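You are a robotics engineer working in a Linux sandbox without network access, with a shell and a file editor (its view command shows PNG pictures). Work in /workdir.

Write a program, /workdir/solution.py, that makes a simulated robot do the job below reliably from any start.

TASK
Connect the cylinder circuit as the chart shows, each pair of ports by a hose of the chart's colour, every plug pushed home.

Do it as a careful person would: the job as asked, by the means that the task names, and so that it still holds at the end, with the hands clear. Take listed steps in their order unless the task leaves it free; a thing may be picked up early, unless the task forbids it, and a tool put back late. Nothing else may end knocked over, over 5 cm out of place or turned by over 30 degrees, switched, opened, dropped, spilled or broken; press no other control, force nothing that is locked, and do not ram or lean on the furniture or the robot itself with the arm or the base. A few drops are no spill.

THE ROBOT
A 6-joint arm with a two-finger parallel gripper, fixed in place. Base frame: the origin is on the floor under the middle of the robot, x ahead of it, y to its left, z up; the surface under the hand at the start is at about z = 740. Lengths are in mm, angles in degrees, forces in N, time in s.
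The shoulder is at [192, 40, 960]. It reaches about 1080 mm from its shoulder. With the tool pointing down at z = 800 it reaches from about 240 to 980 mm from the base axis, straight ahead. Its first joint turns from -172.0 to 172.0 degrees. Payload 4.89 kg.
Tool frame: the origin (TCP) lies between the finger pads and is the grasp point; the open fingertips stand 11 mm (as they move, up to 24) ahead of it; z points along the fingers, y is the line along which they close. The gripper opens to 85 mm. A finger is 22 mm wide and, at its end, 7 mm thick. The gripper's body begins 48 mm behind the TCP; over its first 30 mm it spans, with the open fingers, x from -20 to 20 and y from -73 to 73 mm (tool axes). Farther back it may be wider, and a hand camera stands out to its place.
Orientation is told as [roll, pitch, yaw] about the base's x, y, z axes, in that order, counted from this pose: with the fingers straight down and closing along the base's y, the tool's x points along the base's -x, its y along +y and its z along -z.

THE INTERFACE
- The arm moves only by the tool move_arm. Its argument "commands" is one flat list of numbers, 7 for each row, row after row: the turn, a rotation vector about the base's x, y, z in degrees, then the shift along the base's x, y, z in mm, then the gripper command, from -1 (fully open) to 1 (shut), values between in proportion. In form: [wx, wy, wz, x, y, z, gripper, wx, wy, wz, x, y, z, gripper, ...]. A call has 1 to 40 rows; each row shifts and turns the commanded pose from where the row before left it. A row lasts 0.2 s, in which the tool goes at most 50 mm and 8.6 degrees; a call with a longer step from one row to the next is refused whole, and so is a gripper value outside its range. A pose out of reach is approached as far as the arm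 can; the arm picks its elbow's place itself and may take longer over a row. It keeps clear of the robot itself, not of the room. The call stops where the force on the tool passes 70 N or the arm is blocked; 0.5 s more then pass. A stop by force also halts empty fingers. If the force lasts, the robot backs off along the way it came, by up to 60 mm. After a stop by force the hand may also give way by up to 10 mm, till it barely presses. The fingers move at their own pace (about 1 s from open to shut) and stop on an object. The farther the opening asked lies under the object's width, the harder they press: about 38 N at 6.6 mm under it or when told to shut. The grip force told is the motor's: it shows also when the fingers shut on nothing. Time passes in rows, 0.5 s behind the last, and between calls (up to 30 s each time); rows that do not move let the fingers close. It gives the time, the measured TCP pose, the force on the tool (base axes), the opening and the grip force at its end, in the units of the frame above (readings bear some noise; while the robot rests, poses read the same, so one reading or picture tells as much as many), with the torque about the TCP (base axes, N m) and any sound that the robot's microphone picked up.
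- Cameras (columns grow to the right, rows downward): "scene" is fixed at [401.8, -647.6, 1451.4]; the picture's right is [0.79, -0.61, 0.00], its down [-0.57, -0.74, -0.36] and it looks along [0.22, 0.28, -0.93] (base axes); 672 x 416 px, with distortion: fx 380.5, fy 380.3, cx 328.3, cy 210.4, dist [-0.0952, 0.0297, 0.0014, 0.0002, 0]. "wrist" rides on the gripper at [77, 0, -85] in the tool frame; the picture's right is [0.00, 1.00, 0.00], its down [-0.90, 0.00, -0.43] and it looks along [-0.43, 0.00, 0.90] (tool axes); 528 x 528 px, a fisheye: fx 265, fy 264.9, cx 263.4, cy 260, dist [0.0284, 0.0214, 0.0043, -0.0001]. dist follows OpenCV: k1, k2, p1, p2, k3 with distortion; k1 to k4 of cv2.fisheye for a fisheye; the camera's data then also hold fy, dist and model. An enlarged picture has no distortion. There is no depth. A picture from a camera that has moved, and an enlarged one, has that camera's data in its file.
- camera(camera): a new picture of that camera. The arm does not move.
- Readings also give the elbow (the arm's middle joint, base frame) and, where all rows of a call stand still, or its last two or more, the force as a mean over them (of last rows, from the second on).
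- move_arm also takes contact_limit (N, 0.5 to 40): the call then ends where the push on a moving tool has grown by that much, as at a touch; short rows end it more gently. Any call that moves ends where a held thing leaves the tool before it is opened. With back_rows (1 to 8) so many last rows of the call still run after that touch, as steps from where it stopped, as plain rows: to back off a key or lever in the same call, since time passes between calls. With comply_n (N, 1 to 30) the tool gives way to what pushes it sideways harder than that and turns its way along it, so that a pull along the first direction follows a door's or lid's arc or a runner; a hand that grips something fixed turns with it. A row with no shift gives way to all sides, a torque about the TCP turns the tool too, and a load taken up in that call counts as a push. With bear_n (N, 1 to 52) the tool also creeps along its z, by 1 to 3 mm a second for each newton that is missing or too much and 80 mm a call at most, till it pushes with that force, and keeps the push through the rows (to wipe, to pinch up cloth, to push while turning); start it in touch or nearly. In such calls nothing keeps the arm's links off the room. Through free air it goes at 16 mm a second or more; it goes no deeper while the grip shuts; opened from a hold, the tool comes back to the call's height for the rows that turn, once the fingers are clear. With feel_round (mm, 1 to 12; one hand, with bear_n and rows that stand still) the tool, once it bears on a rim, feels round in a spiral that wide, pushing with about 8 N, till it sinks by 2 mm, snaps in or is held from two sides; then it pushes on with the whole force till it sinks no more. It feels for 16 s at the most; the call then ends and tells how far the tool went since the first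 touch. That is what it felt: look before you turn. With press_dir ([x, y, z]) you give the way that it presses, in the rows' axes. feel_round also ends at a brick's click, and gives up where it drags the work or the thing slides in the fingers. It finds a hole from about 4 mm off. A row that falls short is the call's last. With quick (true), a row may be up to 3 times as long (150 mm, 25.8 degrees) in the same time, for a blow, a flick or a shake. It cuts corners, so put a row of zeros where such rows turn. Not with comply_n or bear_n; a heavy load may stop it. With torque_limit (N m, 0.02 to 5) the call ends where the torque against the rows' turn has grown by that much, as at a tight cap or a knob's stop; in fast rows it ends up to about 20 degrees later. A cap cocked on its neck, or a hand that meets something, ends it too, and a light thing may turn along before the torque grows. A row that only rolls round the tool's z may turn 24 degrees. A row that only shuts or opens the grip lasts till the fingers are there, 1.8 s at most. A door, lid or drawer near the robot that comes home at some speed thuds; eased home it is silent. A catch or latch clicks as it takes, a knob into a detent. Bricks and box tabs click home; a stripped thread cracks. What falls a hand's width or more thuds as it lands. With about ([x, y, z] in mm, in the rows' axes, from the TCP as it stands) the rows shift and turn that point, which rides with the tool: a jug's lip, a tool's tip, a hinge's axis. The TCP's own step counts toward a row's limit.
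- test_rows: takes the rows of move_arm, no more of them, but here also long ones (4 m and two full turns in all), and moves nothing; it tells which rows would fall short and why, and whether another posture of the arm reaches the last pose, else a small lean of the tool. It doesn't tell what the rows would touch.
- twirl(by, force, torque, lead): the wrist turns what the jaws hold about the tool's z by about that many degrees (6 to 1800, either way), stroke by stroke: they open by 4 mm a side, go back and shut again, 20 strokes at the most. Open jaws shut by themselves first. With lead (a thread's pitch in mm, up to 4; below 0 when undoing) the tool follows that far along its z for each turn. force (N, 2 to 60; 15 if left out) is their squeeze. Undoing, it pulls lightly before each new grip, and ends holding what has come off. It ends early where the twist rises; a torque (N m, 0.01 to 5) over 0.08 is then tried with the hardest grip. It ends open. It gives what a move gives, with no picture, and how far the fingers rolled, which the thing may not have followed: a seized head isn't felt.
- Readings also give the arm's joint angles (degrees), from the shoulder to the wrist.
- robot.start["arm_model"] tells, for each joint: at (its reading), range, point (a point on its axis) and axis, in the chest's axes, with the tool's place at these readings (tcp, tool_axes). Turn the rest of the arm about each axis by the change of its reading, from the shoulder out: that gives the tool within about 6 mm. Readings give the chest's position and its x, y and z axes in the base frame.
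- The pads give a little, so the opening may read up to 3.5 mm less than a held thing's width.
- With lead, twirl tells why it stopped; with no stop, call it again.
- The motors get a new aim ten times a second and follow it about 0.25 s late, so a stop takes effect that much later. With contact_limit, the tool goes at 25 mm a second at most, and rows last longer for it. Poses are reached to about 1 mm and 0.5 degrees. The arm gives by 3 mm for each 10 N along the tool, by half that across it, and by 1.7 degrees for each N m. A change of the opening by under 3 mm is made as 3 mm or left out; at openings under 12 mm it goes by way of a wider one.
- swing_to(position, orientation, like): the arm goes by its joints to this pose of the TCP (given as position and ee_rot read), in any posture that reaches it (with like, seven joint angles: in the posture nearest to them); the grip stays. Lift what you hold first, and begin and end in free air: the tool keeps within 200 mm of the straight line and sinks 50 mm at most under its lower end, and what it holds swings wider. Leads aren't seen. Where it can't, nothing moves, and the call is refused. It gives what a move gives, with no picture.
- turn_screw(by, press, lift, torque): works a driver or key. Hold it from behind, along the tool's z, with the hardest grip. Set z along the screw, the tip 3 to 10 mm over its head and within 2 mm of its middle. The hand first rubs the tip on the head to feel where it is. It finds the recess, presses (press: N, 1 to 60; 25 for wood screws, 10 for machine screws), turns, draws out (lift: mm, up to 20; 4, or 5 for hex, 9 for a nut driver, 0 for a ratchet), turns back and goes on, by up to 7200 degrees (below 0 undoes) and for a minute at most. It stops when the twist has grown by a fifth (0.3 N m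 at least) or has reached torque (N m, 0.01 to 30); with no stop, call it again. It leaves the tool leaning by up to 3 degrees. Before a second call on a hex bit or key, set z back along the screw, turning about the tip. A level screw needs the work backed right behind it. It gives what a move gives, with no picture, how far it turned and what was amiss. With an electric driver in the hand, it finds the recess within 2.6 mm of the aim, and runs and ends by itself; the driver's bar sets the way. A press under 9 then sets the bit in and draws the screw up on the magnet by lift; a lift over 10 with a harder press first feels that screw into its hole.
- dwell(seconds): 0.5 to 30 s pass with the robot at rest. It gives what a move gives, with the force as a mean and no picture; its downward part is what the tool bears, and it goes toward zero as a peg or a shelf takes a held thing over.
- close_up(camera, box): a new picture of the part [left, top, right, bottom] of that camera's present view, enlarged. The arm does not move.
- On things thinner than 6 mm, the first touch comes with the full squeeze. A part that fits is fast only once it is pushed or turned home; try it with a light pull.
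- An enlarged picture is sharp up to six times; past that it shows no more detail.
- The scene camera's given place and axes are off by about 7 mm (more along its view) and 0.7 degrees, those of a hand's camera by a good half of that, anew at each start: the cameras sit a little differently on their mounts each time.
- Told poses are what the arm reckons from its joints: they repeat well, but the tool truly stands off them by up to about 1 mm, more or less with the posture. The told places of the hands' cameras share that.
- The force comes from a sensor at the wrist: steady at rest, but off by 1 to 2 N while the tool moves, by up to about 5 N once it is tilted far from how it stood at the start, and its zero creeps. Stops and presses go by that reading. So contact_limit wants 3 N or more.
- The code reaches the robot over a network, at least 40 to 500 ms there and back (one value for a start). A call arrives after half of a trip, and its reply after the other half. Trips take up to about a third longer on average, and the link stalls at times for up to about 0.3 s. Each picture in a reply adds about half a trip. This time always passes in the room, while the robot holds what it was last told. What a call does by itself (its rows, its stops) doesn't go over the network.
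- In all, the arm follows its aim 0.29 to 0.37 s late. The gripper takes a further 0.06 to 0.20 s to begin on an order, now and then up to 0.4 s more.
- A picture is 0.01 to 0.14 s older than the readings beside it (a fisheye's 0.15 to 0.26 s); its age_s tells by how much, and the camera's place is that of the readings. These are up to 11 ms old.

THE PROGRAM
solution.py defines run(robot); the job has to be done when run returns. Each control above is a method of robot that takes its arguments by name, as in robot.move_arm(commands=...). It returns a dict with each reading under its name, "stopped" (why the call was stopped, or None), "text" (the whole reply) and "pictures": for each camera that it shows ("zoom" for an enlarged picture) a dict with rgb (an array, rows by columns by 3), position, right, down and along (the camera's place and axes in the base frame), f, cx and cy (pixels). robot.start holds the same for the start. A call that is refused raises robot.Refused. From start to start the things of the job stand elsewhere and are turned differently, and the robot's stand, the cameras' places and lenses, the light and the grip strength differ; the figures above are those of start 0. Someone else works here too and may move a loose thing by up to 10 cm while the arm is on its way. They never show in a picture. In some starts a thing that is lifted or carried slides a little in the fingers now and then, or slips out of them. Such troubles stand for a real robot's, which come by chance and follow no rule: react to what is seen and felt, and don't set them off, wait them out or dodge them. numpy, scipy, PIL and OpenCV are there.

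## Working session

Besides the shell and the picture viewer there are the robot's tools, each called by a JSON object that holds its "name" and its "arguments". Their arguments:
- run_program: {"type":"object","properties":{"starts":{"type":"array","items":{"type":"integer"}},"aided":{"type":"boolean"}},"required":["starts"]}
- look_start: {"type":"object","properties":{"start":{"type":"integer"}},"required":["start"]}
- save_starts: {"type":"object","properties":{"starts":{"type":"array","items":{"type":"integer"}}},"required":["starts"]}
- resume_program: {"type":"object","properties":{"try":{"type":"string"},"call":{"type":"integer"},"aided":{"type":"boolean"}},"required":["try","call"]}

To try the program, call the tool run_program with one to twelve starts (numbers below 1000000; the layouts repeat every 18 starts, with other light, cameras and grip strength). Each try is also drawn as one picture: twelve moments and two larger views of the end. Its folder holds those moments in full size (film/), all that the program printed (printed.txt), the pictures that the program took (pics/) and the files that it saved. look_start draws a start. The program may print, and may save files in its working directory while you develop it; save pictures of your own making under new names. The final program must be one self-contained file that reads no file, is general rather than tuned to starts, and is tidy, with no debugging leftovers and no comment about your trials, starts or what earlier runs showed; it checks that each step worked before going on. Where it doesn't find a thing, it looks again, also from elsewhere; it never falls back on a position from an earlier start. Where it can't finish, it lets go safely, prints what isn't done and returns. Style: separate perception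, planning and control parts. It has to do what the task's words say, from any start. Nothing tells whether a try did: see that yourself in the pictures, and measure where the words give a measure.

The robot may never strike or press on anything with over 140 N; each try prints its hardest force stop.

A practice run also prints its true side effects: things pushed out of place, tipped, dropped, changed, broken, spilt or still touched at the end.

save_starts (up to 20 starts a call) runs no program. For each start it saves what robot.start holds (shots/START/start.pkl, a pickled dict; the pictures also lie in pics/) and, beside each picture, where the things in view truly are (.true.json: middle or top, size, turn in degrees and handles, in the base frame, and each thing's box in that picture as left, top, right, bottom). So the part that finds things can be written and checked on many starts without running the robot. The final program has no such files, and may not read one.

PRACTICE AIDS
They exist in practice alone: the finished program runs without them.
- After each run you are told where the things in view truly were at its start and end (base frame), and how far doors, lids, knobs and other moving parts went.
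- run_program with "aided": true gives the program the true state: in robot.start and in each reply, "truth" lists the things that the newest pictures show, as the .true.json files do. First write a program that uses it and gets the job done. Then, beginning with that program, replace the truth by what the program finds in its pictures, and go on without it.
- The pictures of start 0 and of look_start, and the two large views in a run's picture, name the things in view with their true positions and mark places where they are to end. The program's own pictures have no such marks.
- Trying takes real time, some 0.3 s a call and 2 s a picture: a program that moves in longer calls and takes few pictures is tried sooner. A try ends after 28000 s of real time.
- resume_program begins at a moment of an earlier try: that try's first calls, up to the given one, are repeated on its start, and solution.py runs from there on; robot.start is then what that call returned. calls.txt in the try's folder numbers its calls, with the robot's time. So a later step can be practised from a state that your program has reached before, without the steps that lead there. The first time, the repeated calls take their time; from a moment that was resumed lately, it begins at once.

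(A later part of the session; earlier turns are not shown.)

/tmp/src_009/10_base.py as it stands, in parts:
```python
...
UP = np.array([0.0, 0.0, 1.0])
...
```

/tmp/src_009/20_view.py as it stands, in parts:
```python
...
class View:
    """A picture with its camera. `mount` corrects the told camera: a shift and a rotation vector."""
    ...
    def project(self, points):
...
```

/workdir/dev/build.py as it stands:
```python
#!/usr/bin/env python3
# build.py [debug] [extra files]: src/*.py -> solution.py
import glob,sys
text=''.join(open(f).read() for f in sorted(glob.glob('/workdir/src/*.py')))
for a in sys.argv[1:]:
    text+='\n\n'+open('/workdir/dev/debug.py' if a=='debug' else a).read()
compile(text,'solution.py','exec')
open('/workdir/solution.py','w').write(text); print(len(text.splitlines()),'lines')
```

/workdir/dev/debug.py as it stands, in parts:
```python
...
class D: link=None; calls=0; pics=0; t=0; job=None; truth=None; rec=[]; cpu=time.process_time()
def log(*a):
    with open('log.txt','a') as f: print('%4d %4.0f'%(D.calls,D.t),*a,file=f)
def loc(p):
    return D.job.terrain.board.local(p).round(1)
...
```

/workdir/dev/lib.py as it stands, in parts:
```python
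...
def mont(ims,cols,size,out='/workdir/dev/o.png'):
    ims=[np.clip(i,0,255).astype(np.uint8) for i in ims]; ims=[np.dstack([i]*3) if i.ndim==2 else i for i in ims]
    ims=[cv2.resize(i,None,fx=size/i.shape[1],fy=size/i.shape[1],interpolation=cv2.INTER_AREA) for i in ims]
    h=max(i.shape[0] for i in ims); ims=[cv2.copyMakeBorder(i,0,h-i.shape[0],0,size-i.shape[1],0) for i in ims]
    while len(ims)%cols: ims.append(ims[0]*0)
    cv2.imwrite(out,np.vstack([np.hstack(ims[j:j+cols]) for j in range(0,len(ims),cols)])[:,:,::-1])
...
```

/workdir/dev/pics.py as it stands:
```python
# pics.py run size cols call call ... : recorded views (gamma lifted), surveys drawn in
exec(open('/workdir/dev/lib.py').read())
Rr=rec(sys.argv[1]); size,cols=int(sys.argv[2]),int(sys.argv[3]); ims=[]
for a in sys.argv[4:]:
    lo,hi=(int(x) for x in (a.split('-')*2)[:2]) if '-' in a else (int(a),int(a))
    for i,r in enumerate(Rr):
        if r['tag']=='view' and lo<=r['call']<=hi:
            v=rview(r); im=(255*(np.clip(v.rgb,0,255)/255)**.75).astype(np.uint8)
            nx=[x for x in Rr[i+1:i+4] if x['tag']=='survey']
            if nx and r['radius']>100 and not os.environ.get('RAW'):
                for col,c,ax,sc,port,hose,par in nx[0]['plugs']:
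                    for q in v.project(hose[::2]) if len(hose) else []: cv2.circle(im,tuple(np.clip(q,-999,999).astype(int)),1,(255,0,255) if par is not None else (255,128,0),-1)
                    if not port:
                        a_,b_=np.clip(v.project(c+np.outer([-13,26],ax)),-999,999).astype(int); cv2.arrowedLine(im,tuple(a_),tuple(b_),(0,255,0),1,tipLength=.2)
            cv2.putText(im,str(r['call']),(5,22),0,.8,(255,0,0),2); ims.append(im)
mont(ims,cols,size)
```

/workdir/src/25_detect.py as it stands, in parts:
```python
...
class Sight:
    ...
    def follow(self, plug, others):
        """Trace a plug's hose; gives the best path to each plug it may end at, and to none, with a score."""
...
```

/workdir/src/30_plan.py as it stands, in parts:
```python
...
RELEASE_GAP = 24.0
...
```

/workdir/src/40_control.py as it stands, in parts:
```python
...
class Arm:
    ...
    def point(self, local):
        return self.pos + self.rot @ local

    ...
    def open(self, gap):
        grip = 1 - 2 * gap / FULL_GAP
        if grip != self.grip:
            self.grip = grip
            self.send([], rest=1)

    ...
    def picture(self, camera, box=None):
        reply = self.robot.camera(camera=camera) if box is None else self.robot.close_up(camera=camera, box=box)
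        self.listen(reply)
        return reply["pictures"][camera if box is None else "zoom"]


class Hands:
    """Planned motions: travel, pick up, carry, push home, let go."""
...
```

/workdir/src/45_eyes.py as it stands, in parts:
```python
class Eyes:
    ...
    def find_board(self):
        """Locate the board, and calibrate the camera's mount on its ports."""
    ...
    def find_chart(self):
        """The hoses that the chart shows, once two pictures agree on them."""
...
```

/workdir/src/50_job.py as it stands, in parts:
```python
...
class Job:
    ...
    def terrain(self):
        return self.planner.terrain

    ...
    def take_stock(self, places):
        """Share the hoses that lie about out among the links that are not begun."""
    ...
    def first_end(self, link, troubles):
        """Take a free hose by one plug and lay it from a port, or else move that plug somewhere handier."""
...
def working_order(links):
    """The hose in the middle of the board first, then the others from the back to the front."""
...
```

```bash
cd /workdir; cat > dev/t_land.py <<'E'
import re,sys,numpy as np
for run in sys.argv[1:]:
    L=open(f'/workdir/runs/{run}/log.txt').read().split('\n'); print(run)
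    for i,l in enumerate(L):
        m=re.search(r'^ *(\d+).*LAY (.*) spot \[(.*)\] phi (-?\d+) side (-?\d+)',l)
        if not m: continue
        spot=np.array(m[3].split(),float); phi=int(m[4]); side=int(m[5]); out='  %4s %-8s %s phi %4d side-phi %4d:'%(m[1],m[2],spot[:2].round().astype(int),phi,(side-phi+180)%360-180)
        for k in L[i+1:]:
            if 'survey' in k:
                q=re.search(r'\[([^\]]*)\] h(-?\d+) e(-?\d+) s[\d.]+ L[\d.]+>'+m[2],k)
                if q:
                    c=np.array(q[1].split(),float); d=c-spot; a=np.radians(phi)
                    out+=' along %4d left %4d w %3d dh %4d e %3s'%(d[0]*np.cos(a)+d[1]*np.sin(a),-d[0]*np.sin(a)+d[1]*np.cos(a),c[2],(int(q[2])-phi+180)%360-180,q[3])
                else: out+=' not found'
                break
        print(out)
E
python3 dev/t_land.py 010_start{1,2,7,17}
```

```text
010_start1
    49 P2       [-159   67] phi  135 side-phi -179: along  -34 left    0 w -21 dh   40 e -44
    98 valve 1  [179  76] phi   23 side-phi -177: along  -68 left   17 w -23 dh   16 e -30
   165 valve 4  [-236  130] phi  159 side-phi -144: along  -33 left   12 w -39 dh  -30 e -16
   234 B        [290  95] phi   -8 side-phi  173: along   -2 left   33 w -41 dh   22 e  -1
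   302 valve 14 [-278   96] phi  159 side-phi  127: along  -63 left  -34 w -36 dh   27 e -26
   416 valve 12 [293  12] phi    0 side-phi -104: along  -89 left  -35 w -37 dh  -62 e  -8
   511 valve 12 [291  44] phi    7 side-phi -111: along   -9 left   18 w -41 dh  -31 e  -7
   580 P1       [-265  -42] phi  167 side-phi  109: along  -48 left   -6 w -33 dh   39 e -30
   648 red 1    [360 -70] phi   -8 side-phi -116: along  -58 left   17 w -41 dh  -29 e  -1
010_start2
    48 P2       [-221 -136] phi -168 side-phi -177: along  -18 left  -48 w -38 dh  -39 e -16
   114 valve 4  [-245  100] phi  167 side-phi -132: along  -43 left   -2 w -37 dh  -38 e -33
   181 B        [293 127] phi    0 side-phi  165: along  -32 left    0 w -42 dh   21 e  -5
   249 valve 14 [-289  -28] phi -168 side-phi  124: not found
   293 valve 14 [-289  -28] phi -168 side-phi  124: not found
   381 valve 14 [-248  151] phi  143 side-phi   63: along -146 left    2 w -24 dh  -29 e  -4
   463 valve 12 [285  75] phi   15 side-phi -109: along  -75 left   19 w -37 dh  -25 e -26
   532 green 1  [-359  -79] phi -168 side-phi  114: along -128 left  -30 w -37 dh   54 e -20
   600 red 1    [360 -69] phi   -8 side-phi -136: along  -52 left    9 w -41 dh  -31 e   0
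010_start7
    48 P2       [-159   67] phi  134 side-phi -179: along  -21 left    5 w -23 dh   28 e -22
    96 valve 1  [180  76] phi   22 side-phi -177: along   -3 left   43 w -29 dh   -2 e  -5
   186 valve 4  [-236  131] phi  158 side-phi -124: along  -47 left   21 w -37 dh  -32 e -30
   279 B        [283  64] phi  -17 side-phi -179: along    2 left   37 w -42 dh   18 e   3
   377 B        [254  73] phi  -17 side-phi -179: along  -62 left   24 w -39 dh   -4 e  -1
   448 valve 14 [-278   97] phi  158 side-phi  117: along  -49 left  -14 w -39 dh   41 e -16
   516 valve 12 [291  43] phi    6 side-phi -111: along  -52 left   14 w -39 dh  -22 e  -4
   584 P1       [-265  -41] phi  166 side-phi  109: along  -65 left  -10 w -29 dh   51 e -37
   653 red 1    [363 -39] phi   -1 side-phi -144: along  -46 left   -2 w -41 dh  -24 e   0
010_start17
    48 valve 1  [-219   50] phi  167 side-phi  149: along   -6 left  -46 w -37 dh  -37 e -26
   139 valve 4  [-245  100] phi  167 side-phi -132: along  -44 left    3 w -37 dh  -34 e -32
   208 B        [293 126] phi    0 side-phi  165: along  -14 left -108 w -41 dh  -38 e  -3
   285 B        [283  65] phi  -16 side-phi -179: along -124 left   11 w -27 dh   10 e -11
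   353 valve 14 [-248  151] phi  143 side-phi  103: along  -64 left    8 w -34 dh   58 e -31
   516 valve 12 [285  75] phi   15 side-phi  -69: along -100 left   23 w -28 dh  -16 e   4
   607 P1       [-265  -42] phi  167 side-phi   99: along  -67 left  -11 w -30 dh   47 e -39
   675 P3       [269 -64] phi    7 side-phi -101: along  -47 left    4 w -33 dh  -31 e -32
```

```bash
cd /workdir; cat > dev/x_lay.py <<'E'
_move=Hands.move
def _mv(h,pos,rot):
    if h.hold is None or len(pos)<45: return _move(h,pos,rot)
    b=D.job.terrain.board; n=len(pos)
    cuts=list(range(8,n-23,8))+list(range(n-23,n,4))+[n]; a=0
    for c in cuts:
        h.arm.follow(pos[a:c],rot[a:c],rest=2); a=c; peek(h,'row %d/%d'%(c,n),c>=n-23)
def peek(h,tag,pic=True):
    b=D.job.terrain.board; h.arm.picture('scene'); col=D.link[2]
    t=[x for x in D.truth if x['name']==col+' hose plug']
    if h.hold is not None: D.held=h.arm.point(h.hold.centre)
    t.sort(key=lambda x:np.linalg.norm(x['centre']-D.held))
    log('PEEK',tag,'held',loc(D.held).round(),'|'.join('%s t%s'%(loc(x['centre']).round(),x.get('tilt')) for x in t[1:2]))
    if pic:
        v=View(h.arm.robot.start['pictures']['scene']); x,y=np.clip(v.project(D.held*(1,1,0)+880*UP),(100,100),(572,316))
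        p=h.arm.picture('scene',[int(x-100),int(y-100),int(x+100),int(y+100)]); cv2.imwrite('x%04d.png'%D.calls,np.asarray(p['rgb'],np.uint8)[:,:,::-1])
Hands.move=_mv
def _run(j):
    j.arm.open(RELEASE_GAP); j.eyes.find_board(); j.links=working_order(j.eyes.find_chart()); j.take_stock([(-300,40)])
    for l in (j.links[1],j.links[3]):
        D.link=l; j.first_end(l,0); peek(j.hands,'released')
Job.run=_run
E
python3 dev/build.py debug dev/x_lay.py
```

```text
1977 lines
```

{"name": "run_program", "arguments": {"starts": [2], "aided": true}}

```text
start 2: the program ran to its end; ended at 223 s after 149 calls; force stops 0; side effects: none; picture: runs/011_start2/film.png
truly, at the start (base frame, mm): blue hose middle [647.0, -33.0, 743.0]; blue hose plug middle [559.0, -79.0, 747.0], turned -46.0 degrees; blue hose plug middle [587.0, -112.0, 747.0], turned 130.0 degrees; yellow hose middle [729.0, -93.0, 745.0]; yellow hose plug middle [639.0, -136.0, 747.0], turned 130.0 degrees; yellow hose plug middle [669.0, -173.0, 747.0], turned 138.0 degrees; blue hose middle [679.0, -165.0, 743.0]; blue hose plug middle [582.0, -182.0, 747.0], turned 113.0 degrees; blue hose plug middle [598.0, -223.0, 747.0], turned 112.0 degrees; black hose middle [751.0, -237.0, 743.0]; black hose plug middle [662.0, -280.0, 747.0], turned -50.0 degrees; black hose plug middle [689.0, -315.0, 747.0], turned 127.0 degrees; blue hose middle [164.0, -603.0, 743.0]; blue hose plug middle [194.0, -508.0, 747.0], turned 143.0 degrees; blue hose plug middle [232.0, -531.0, 747.0], turned 149.0 degrees; yellow hose middle [236.0, -691.0, 743.0]
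truly, at the end (base frame, mm): blue hose middle [647.0, -33.0, 743.0]; blue hose plug middle [559.0, -79.0, 747.0], turned -46.0 degrees; blue hose plug middle [587.0, -112.0, 747.0], turned 130.0 degrees; yellow hose middle [605.0, -309.0, 794.0]; yellow hose plug middle [528.0, -362.0, 799.0], turned -178.0 degrees; yellow hose plug middle [734.0, -343.0, 749.0], turned 41.0 degrees; blue hose middle [678.0, -162.0, 743.0]; blue hose plug middle [582.0, -182.0, 747.0], turned 117.0 degrees; blue hose plug middle [598.0, -223.0, 747.0], turned 111.0 degrees; black hose middle [573.0, -329.0, 802.0]; black hose plug middle [522.0, -415.0, 799.0], turned -145.0 degrees; black hose plug middle [703.0, -291.0, 750.0], turned 42.0 degrees; blue hose middle [164.0, -603.0, 743.0]; blue hose plug middle [194.0, -508.0, 747.0], turned 143.0 degrees; blue hose plug middle [232.0, -531.0, 747.0], turned 149.0 degrees; yellow hose middle [236.0, -691.0, 743.0]
```

```bash
cd /workdir; grep -E "LAY|PEEK" runs/011_start2/log.txt | sed -E 's/ +/ /g' | cut -c1-110; python3 - <<'E'
exec(open('/workdir/dev/lib.py').read())
fs=sorted(glob.glob('runs/011_start2/x*.png')); print(len(fs))
ims=[cv2.imread(f)[:,:,::-1].copy() for f in fs]; ims=[ims[i] for i in (0,2,4,7,8,10,12,15)]
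mont(ims,4,375)
E
```

```text
 42 78 LAY valve 4 spot [-250.1 70.1 -38.2] phi 174 side -5 rows 66 top 381
 44 82 PEEK row 8/66 held [-224. 55. 130.] [-212. 104. -38.] t72
 46 84 PEEK row 16/66 held [-224. 54. 265.] [-321. 95. -24.] t6
 48 87 PEEK row 24/66 held [-229. 60. 304.] [-302. 87. 28.] t4
 50 90 PEEK row 32/66 held [-233. 65. 312.] [-297. 83. 57.] t4
 52 93 PEEK row 40/66 held [-236. 69. 266.] [-290. 85. 17.] t4
 54 95 PEEK row 43/66 held [-236. 69. 219.] [-287. 86. -24.] t5
 57 97 PEEK row 47/66 held [-190. 65. 216.] [-270. 85. -24.] t9
 60 99 PEEK row 51/66 held [-145. 61. 201.] [-258. 82. -25.] t21
 63 101 PEEK row 55/66 held [-104. 57. 176.] [-251. 81. -28.] t37
 66 103 PEEK row 59/66 held [-68. 54. 141.] [-244. 78. -33.] t57
 69 105 PEEK row 63/66 held [-42. 52. 99.] [-239. 77. -38.] t72
 72 107 PEEK row 66/66 held [-26. 50. 63.] [-239. 78. -38.] t72
 84 129 PEEK released held [-26. 50. 63.] [-240. 88. -38.] t72
 104 169 LAY valve 14 spot [-247.4 151.8 -38.2] phi 142 side -35 rows 76 top 463
 106 173 PEEK row 8/76 held [-307. -66. 130.] [-299. -14. -38.] t72
 108 176 PEEK row 16/76 held [-307. -65. 270.] [-360. -41. -21.] t10
 110 178 PEEK row 24/76 held [-303. -54. 392.] [-376. -48. 101.] t3
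 112 181 PEEK row 32/76 held [-275. 29. 392.] [-355. 27. 128.] t5
 114 184 PEEK row 40/76 held [-246. 112. 392.] [-312. 116. 147.] t5
 116 187 PEEK row 48/76 held [-235. 145. 306.] [-260. 194. 64.] t8
 118 189 PEEK row 53/76 held [-236. 145. 220.] [-269. 182. -24.] t4
 121 191 PEEK row 57/76 held [-198. 116. 216.] [-247. 164. -24.] t6
 124 193 PEEK row 61/76 held [-162. 89. 200.] [-241. 158. -25.] t17
 127 195 PEEK row 65/76 held [-130. 64. 175.] [-236. 152. -27.] t34
 130 197 PEEK row 69/76 held [-102. 41. 142.] [-232. 148. -33.] t55
 133 200 PEEK row 73/76 held [-80. 26. 99.] [-229. 145. -38.] t72
 136 201 PEEK row 76/76 held [-68. 16. 63.] [-229. 144. -39.] t76
 148 223 PEEK released held [-68. 16. 63.] [-226. 149. -39.] t75
16
```

View /workdir/dev/o.png

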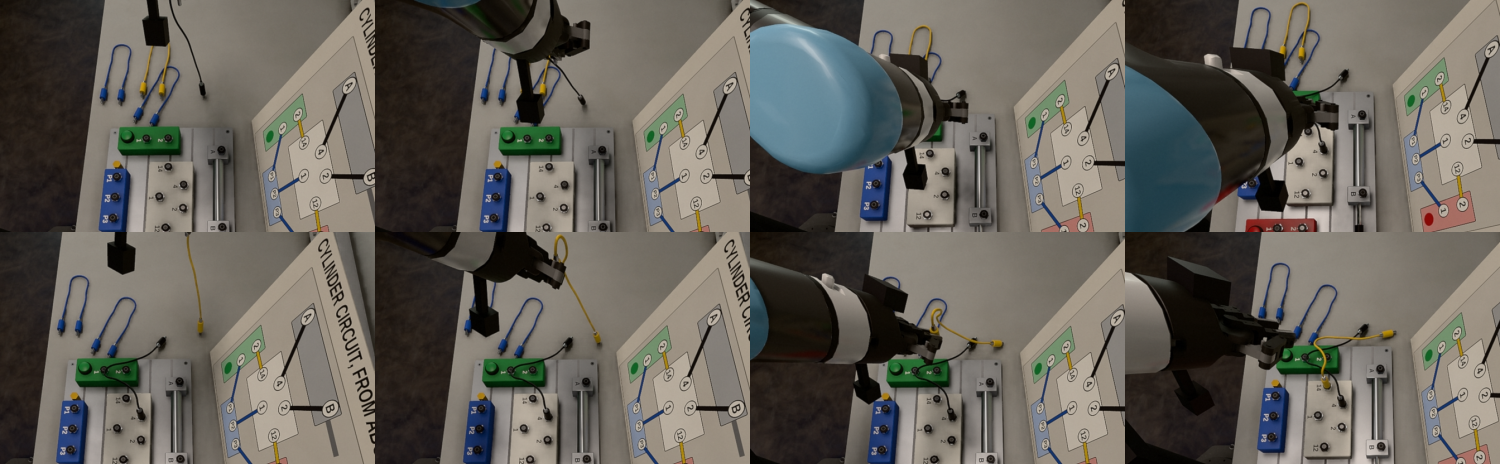

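```bash
cd /workdir; dev/lg 010_start1 430 500 130 | grep -E "fit 3|take|PUT|hold"; dev/lg 010_start7 295 366 130 | grep -E "fit 3|take|PUT|hold"; dev/lg 010_start2 255 360 130 | grep -E "survey|fit 3|take|PUT|push|SETB"; dev/lg 010_start17 85 117 130 | grep -E "fit 3|take|PUT|hold"
```

```text
 445 1072 fit 3 yel[203.4 -22.3 -39.2] h-61 e-9 s0.83 L0.91>valve 12 
 445 1072 take lean 50 back 1 gap 27 cost 7.3 rpy [-17.3 52.1 168.1] q [-92.1 46. 98.7 129. 37.5 83.6]
 452 1088 PUT DOWN at [220.2 -20.4 -39.2]
 469 1128 fit 3 yel[221.4 -18. -40.1] h-42 e-4 s0.78 L0.90>valve 12 
 469 1128 take lean 90 back 1 gap 27 cost 0.5 rpy [ -0. 5.4 -177.5] q [-76.4 41.6 92.6 135.2 84.7 101.1]
 476 1143 PUT DOWN at [219.8 -20.4 -39.1]
 493 1184 fit 3 yel[221. -20.3 -40.1] h-42 e-4 s0.77 L0.87>valve 12 
 493 1184 take lean 90 back 1 gap 27 cost 0.8 rpy [ -0. 5.2 -177.8] q [-76.4 41.4 93. 135.4 84.9 101.5]
 500 1198 PUT DOWN at [220. -20. -39.1]
 306 848 fit 3 bla[295.8 98.8 -42.8] h-1 e-1 s0.58 L0.86>B 
 306 848 take lean 40 back 0 gap 27 cost 0.2 rpy [ 0.1 45.7 52.2] q [ -57.3 50.3 97.2 166.3 132.5 -116.9]
 311 858 hold lean 43.8 dtip [-1.1 3.2 0.1] s0.55
 313 871 hold lean 47.3 dtip [ 0.1 1.8 -0.1] s0.50
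 316 886 PUT DOWN at [219.7 79.6 -39.5]
 333 943 fit 3 bla[221.2 79.4 -38.5] h-15 e-23 s0.66 L0.76>B 
 333 943 take lean 45 back 0 gap 27 cost 0.9 rpy [ 0. 21.1 28.9] q [-58.6 42. 92.8 133.7 111.1 -87.3]
 338 953 hold lean 50.1 dtip [-1.1 3. -0.1] s0.55
 341 963 PUT DOWN at [240.5 79.8 -39.8]
 358 1016 fit 3 bla[240.3 80.3 -39.1] h-13 e-23 s0.66 L0.64>B 
 358 1016 take lean 40 back 0 gap 27 cost 1.1 rpy [ 7.3 26.7 37.5] q [-58.1 44.8 88.1 127.6 117.1 -92.5]
 363 1027 hold lean 44.1 dtip [-1.6 3.2 0.2] s0.48
 366 1036 PUT DOWN at [260.3 80.6 -39.5]
 256 616 push valve 14 h -44 ring-model [0. 0.] TRUE-est [-0.5 0.1 0.5] yaw 178.0 tilt 1
 271 652 PUT DOWN at [-219.9 -60. -39.7]
 280 669 survey [-257.8 -40.4 -30. ] yel[-223. -60.3 -40.2] h-54 e1 s0.77 L0.92|yel[-277.4 -36.9 -40.4] h-107 e5 s0.70 L0.92
 288 693 fit 3 yel[-277.4 -37.3 -42.1] h-108 e0 s0.78 L0.92 TRUE-est [-0.1 0.9 1.5] yaw 26.0 tilt 90
 288 693 take lean 40 back 0 gap 27 cost 0.3 rpy [ -0.1 48.3 -63. ] q [-37.8 53.8 69.4 77.7 71.6 17.3]
 300 727 push valve 14 h -44 ring-model [0. 0.] TRUE-est [-0.5 0.6 -0.1] yaw 144.0 tilt 1
 312 748 push valve 14 h -94 ring-model [0. 0.] TRUE-est [-0. -0.6 0.6] yaw 94.0 tilt 1
 333 789 SETBACK the arm was held up
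 344 811 survey [-69.5 -3.3 -48.2] yel[-73.3 15.2 14.3] h-90 e39 s0.78 L0.70|yel[-220.7 19.4 -37.7] h-130 e12 s0.55 L0.70
 352 838 fit 3 yel[-221.8 20.1 -38.7] h-130 e10 s0.77 L0.70 TRUE-est [ 0.1 -0.2 0.6] yaw 28.0 tilt 101
 352 838 take lean 70 back 1 gap 27 cost 0.8 rpy [ 0.1 10.1 93.6] q [ -32.8 36.6 104.1 146.7 98.1 -126.9]
 359 854 PUT DOWN at [-220.1 19.9 -38.7]
 109 237 fit 3 bla[-283.9 143.8 -42.6] h-18 e2 s0.55 L0.91 TRUE-est [ 0. -0.3 1. ] yaw -52.0 tilt 90
 109 237 take lean 70 back 1 gap 27 cost 0.2 rpy [ -0. 17.6 -156.6] q [-26.6 55.2 69.8 136.6 76.6 131.4]
 117 254 PUT DOWN at [-219.9 80.3 -39.4]
```

```bash
cd /workdir; dev/ov 010_start4 010_start12 | awk '{k=$0; sub(/^ *[0-9]+ [0-9]+ /,"",k); if(k!=p) print; p=k}' | grep -v "STOP  [46] " | cut -c1-90
```

```text
== 010_start4
 115 292 PUT DOWN at [-259.8 160. -39.3]
 170 436 PUT DOWN at [-239.2 100.3 -39.1]
 197 512 PUT DOWN at [-240.4 100.3 -38.6]
 315 827 ! there is no way for the hand
 323 839 ! the yellow hose is not where it was
 404 1037 PUT DOWN at [-260.3 -20.2 -40.2]
 529 1355 ! there is no way for the hand
 537 1367 ! the blue hose is not where it was
 551 1400 ! there is no way for the hand
 559 1411 ! the blue hose is not where it was
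 608 1515 ! there is no way for the hand
 687 1715 ! the blue hose is not where it was
 702 1750 ! there is no way for the hand
 710 1764 ! the blue hose is not where it was
 759 1875 ! there is no way for the hand
 767 1887 ! the blue hose is not where it was
 782 1926 ! there is no way for the hand
 790 1938 ! the blue hose is not where it was
 804 1973 ! there is no way for the hand
 812 1985 ! the blue hose is not where it was
 861 2097 ! there is no way for the hand
 863 2101 END cpu 202 missing [('P1', 'green 1', 'blue')]
== 010_start12
 153 383 PUT DOWN at [-239.6 60.8 -39.6]
 214 532 PUT DOWN at [260. 119.8 -38.6]
 271 688 PUT DOWN at [239.9 140.1 -39.4]
 274 698 HEARD thud
 287 728 ! there is no way for the hand
 295 746 ! the other end of the black hose is not found
 296 752 LAY ANEW
 303 772 HEARD pop
 326 834 ! the other end of the black hose is not found
 341 875 LAY ANEW
 348 894 HEARD pop
 387 1007 PUT DOWN at [240.2 139.6 -39.8]
 437 1140 ! there is no way for the hand
 445 1155 ! the other end of the yellow hose is not found
 459 1192 ! there is no way for the hand
 461 1195 LAY ANEW
 468 1217 HEARD pop
 470 1222 STOP  12 stopped in row 5: the force on the tool changed by as much as was asked
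 472 1228 ! the arm was held up
 497 1289 STOP  12 stopped in row 6: the force on the tool changed by as much as was asked
 499 1295 ! the arm was held up
 514 1332 ! the plug cannot be gripped
 532 1381 ! the yellow hose is not where it was
 543 1411 ! the plug cannot be gripped
 568 1466 ! there is no way for the hand
 576 1478 ! the yellow hose is not where it was
 819 2108 ! the plug cannot be gripped
 826 2125 ! the yellow hose is not where it was
 872 2248 ! the plug cannot be gripped
 901 2320 ! the yellow hose is not where it was
 922 2373 ! there is no way for the hand
 930 2385 ! the yellow hose is not where it was
 983 2522 ! the plug cannot be gripped
1004 2583 HEARD pop
1004 2583 STOP  12 stopped in row 7: the force on the tool changed by as much as was asked
1006 2590 ! the arm was held up
1017 2610 review: unseen [] LOST ['valve 4']
1038 2681 PUT DOWN at [-240.3 20.2 -39.6]
1090 2828 ! there is no way for the hand
1113 2887 PUT DOWN at [-240. -19.8 -40.3]
1137 2958 PUT DOWN at [-239.9 20.2 -40. ]
1140 2969 LAY ANEW
1147 2996 HEARD pop
1174 3071 ! the other end of the yellow hose is not found
1195 3129 ! there is no way for the hand
1203 3148 ! the yellow hose is not where it was
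1231 3217 ! there is no way for the hand
1239 3231 ! the yellow hose is not where it was
1275 3320 END cpu 311 missing [('valve 4', 'A', 'black'), ('green 2', 'valve 14', 'yellow'
```

```bash
cd /workdir; dev/lg 010_start2 257 270 100; dev/lg 010_start17 225 274 130 | grep -E "fit 3|take|STOP";  dev/lg 010_start17 470 515 130 | grep -E "fit 3|take|STOP"; python3 dev/pics.py 010_start2 375 4 256 276 300 312; cp dev/o.png dev/o1.png; python3 dev/pics.py 010_start17 375 4 234 253 475 492; python3 -c "
import cv2,numpy as np; cv2.imwrite('/workdir/dev/o.png',np.vstack([cv2.imread('/workdir/dev/o1.png'),cv2.imread('/workdir/dev/o.png')]))"
```

```text
 257 618 [0.4 0.3 7.6] [-1.6 2.6 1.7] 14.1 
 258 622 [ 0.1 0.6 -4.3] [-0.8 3.8 8.8] 14.1 
 259 624 [ -0.2 0.5 -10.8] [ 0. 7.4 19.7] 14.1 
 260 625 [ -0.2 0.5 -10.8] [ 0.6 4.7 21. ] 14.1 
 261 626 [ -0.5 0.6 -11.2] [ 0.5 5.1 24.5] 14.1 
 262 628 [ -0.4 0.3 -11.4] [-2.7 5. 27.7] 14.1 
 263 629 [ -0.9 0.4 -12.5] [-2.6 3.9 29.4] 14.1 
 264 630 [ -1.5 0.4 -13.1] [-1.5 4. 31.1] 14.1 
 265 632 [ -1.5 0.5 -13.6] [-3.3 2.6 33.8] 14.1 
 266 634 [0.2 2.1 0.7] [-2. 2.7 0.9] 14.1 
 268 639 hold lean 42.9 dtip [-2.1 1. -0.3] s0.56
 235 542 fit 3 bla[279.2 21.1 -42.1] h-40 e-6 s0.51 L0.80>B 
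 235 542 take lean 70 back 0 gap 27 cost 34.3 rpy [ 6.7 16.9 24. ] q [-62.7 38.2 97.7 127.9 106.4 -84.6]
 237 546 STOP move_arm 4 stopped in row 3: the force on the tool changed by as much as was asked; the commanded pos [0.8, 0.9, -0.
 254 584 fit 3 bla[279.2 21.1 -42. ] h-40 e-6 s0.54 L0.77>B 
 254 584 take lean 70 back 0 gap 27 cost 34.6 rpy [ 6.3 15.5 23.3] q [-63.3 37.8 98.2 128.6 105. -84.8]
 256 588 STOP move_arm 4 stopped in row 3: the force on the tool changed by as much as was asked; the commanded pos [0.6, 0.6, -0.
 273 629 fit 3 bla[279. 20.5 -41.3] h-41 e-6 s0.51 L0.69>B 
 273 629 take lean 35 back 0 gap 27 cost 32.4 rpy [ 1.2 52.6 -10.1] q [-55.7 55.7 68. 80.6 123.6 -31.5]
 274 632 STOP move_arm 6 stopped in row 5: the force on the tool changed by as much as was asked; the commanded pos [0.0, -0.7, 0.
 476 1117 fit 3 yel[261.8 -18.7 -40.5] h172 e4 s0.77 L0.94 
 476 1117 take lean 40 back 0 gap 27 cost 23.5 rpy [ 12.6 53. -126.3] q [-88.4 40.8 101.3 102.8 49.4 29.1]
 478 1121 STOP move_arm 4 stopped in row 7: the force on the tool changed by as much as was asked; the commanded pos [0.6, -0.1, 1
 493 1149 fit 3 yel[262. -18.8 -40.6] h172 e4 s0.78 L0.90 
 493 1149 take lean 45 back 0 gap 27 cost 24.6 rpy [ 11.2 47.9 -127.5] q [-87.4 38.6 103.8 109.2 51.8 33.3]
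 495 1153 STOP move_arm 4 stopped in row 7: the force on the tool changed by as much as was asked; the commanded pos [0.5, 0.3, 1.
 510 1183 fit 3 yel[270.2 5.7 -41.9] h147 e1 s0.81 L0.89 
 510 1183 take lean 45 back 0 gap 27 cost 25.6 rpy [ -10.1 46. -172.8] q [-88.2 37.4 110.6 128.5 46.5 72.5]
 512 1187 STOP move_arm 4 stopped in row 7: the force on the tool changed by as much as was asked; the commanded pos [0.3, -0.5, 1Traceback (most recent call last):
  File "/workdir/dev/pics.py", line 16, in <module>
    mont(ims,cols,size)
    ~~~~^^^^^^^^^^^^^^^
  File "<string>", line 8, in mont
ValueError: max() iterable argument is empty
```

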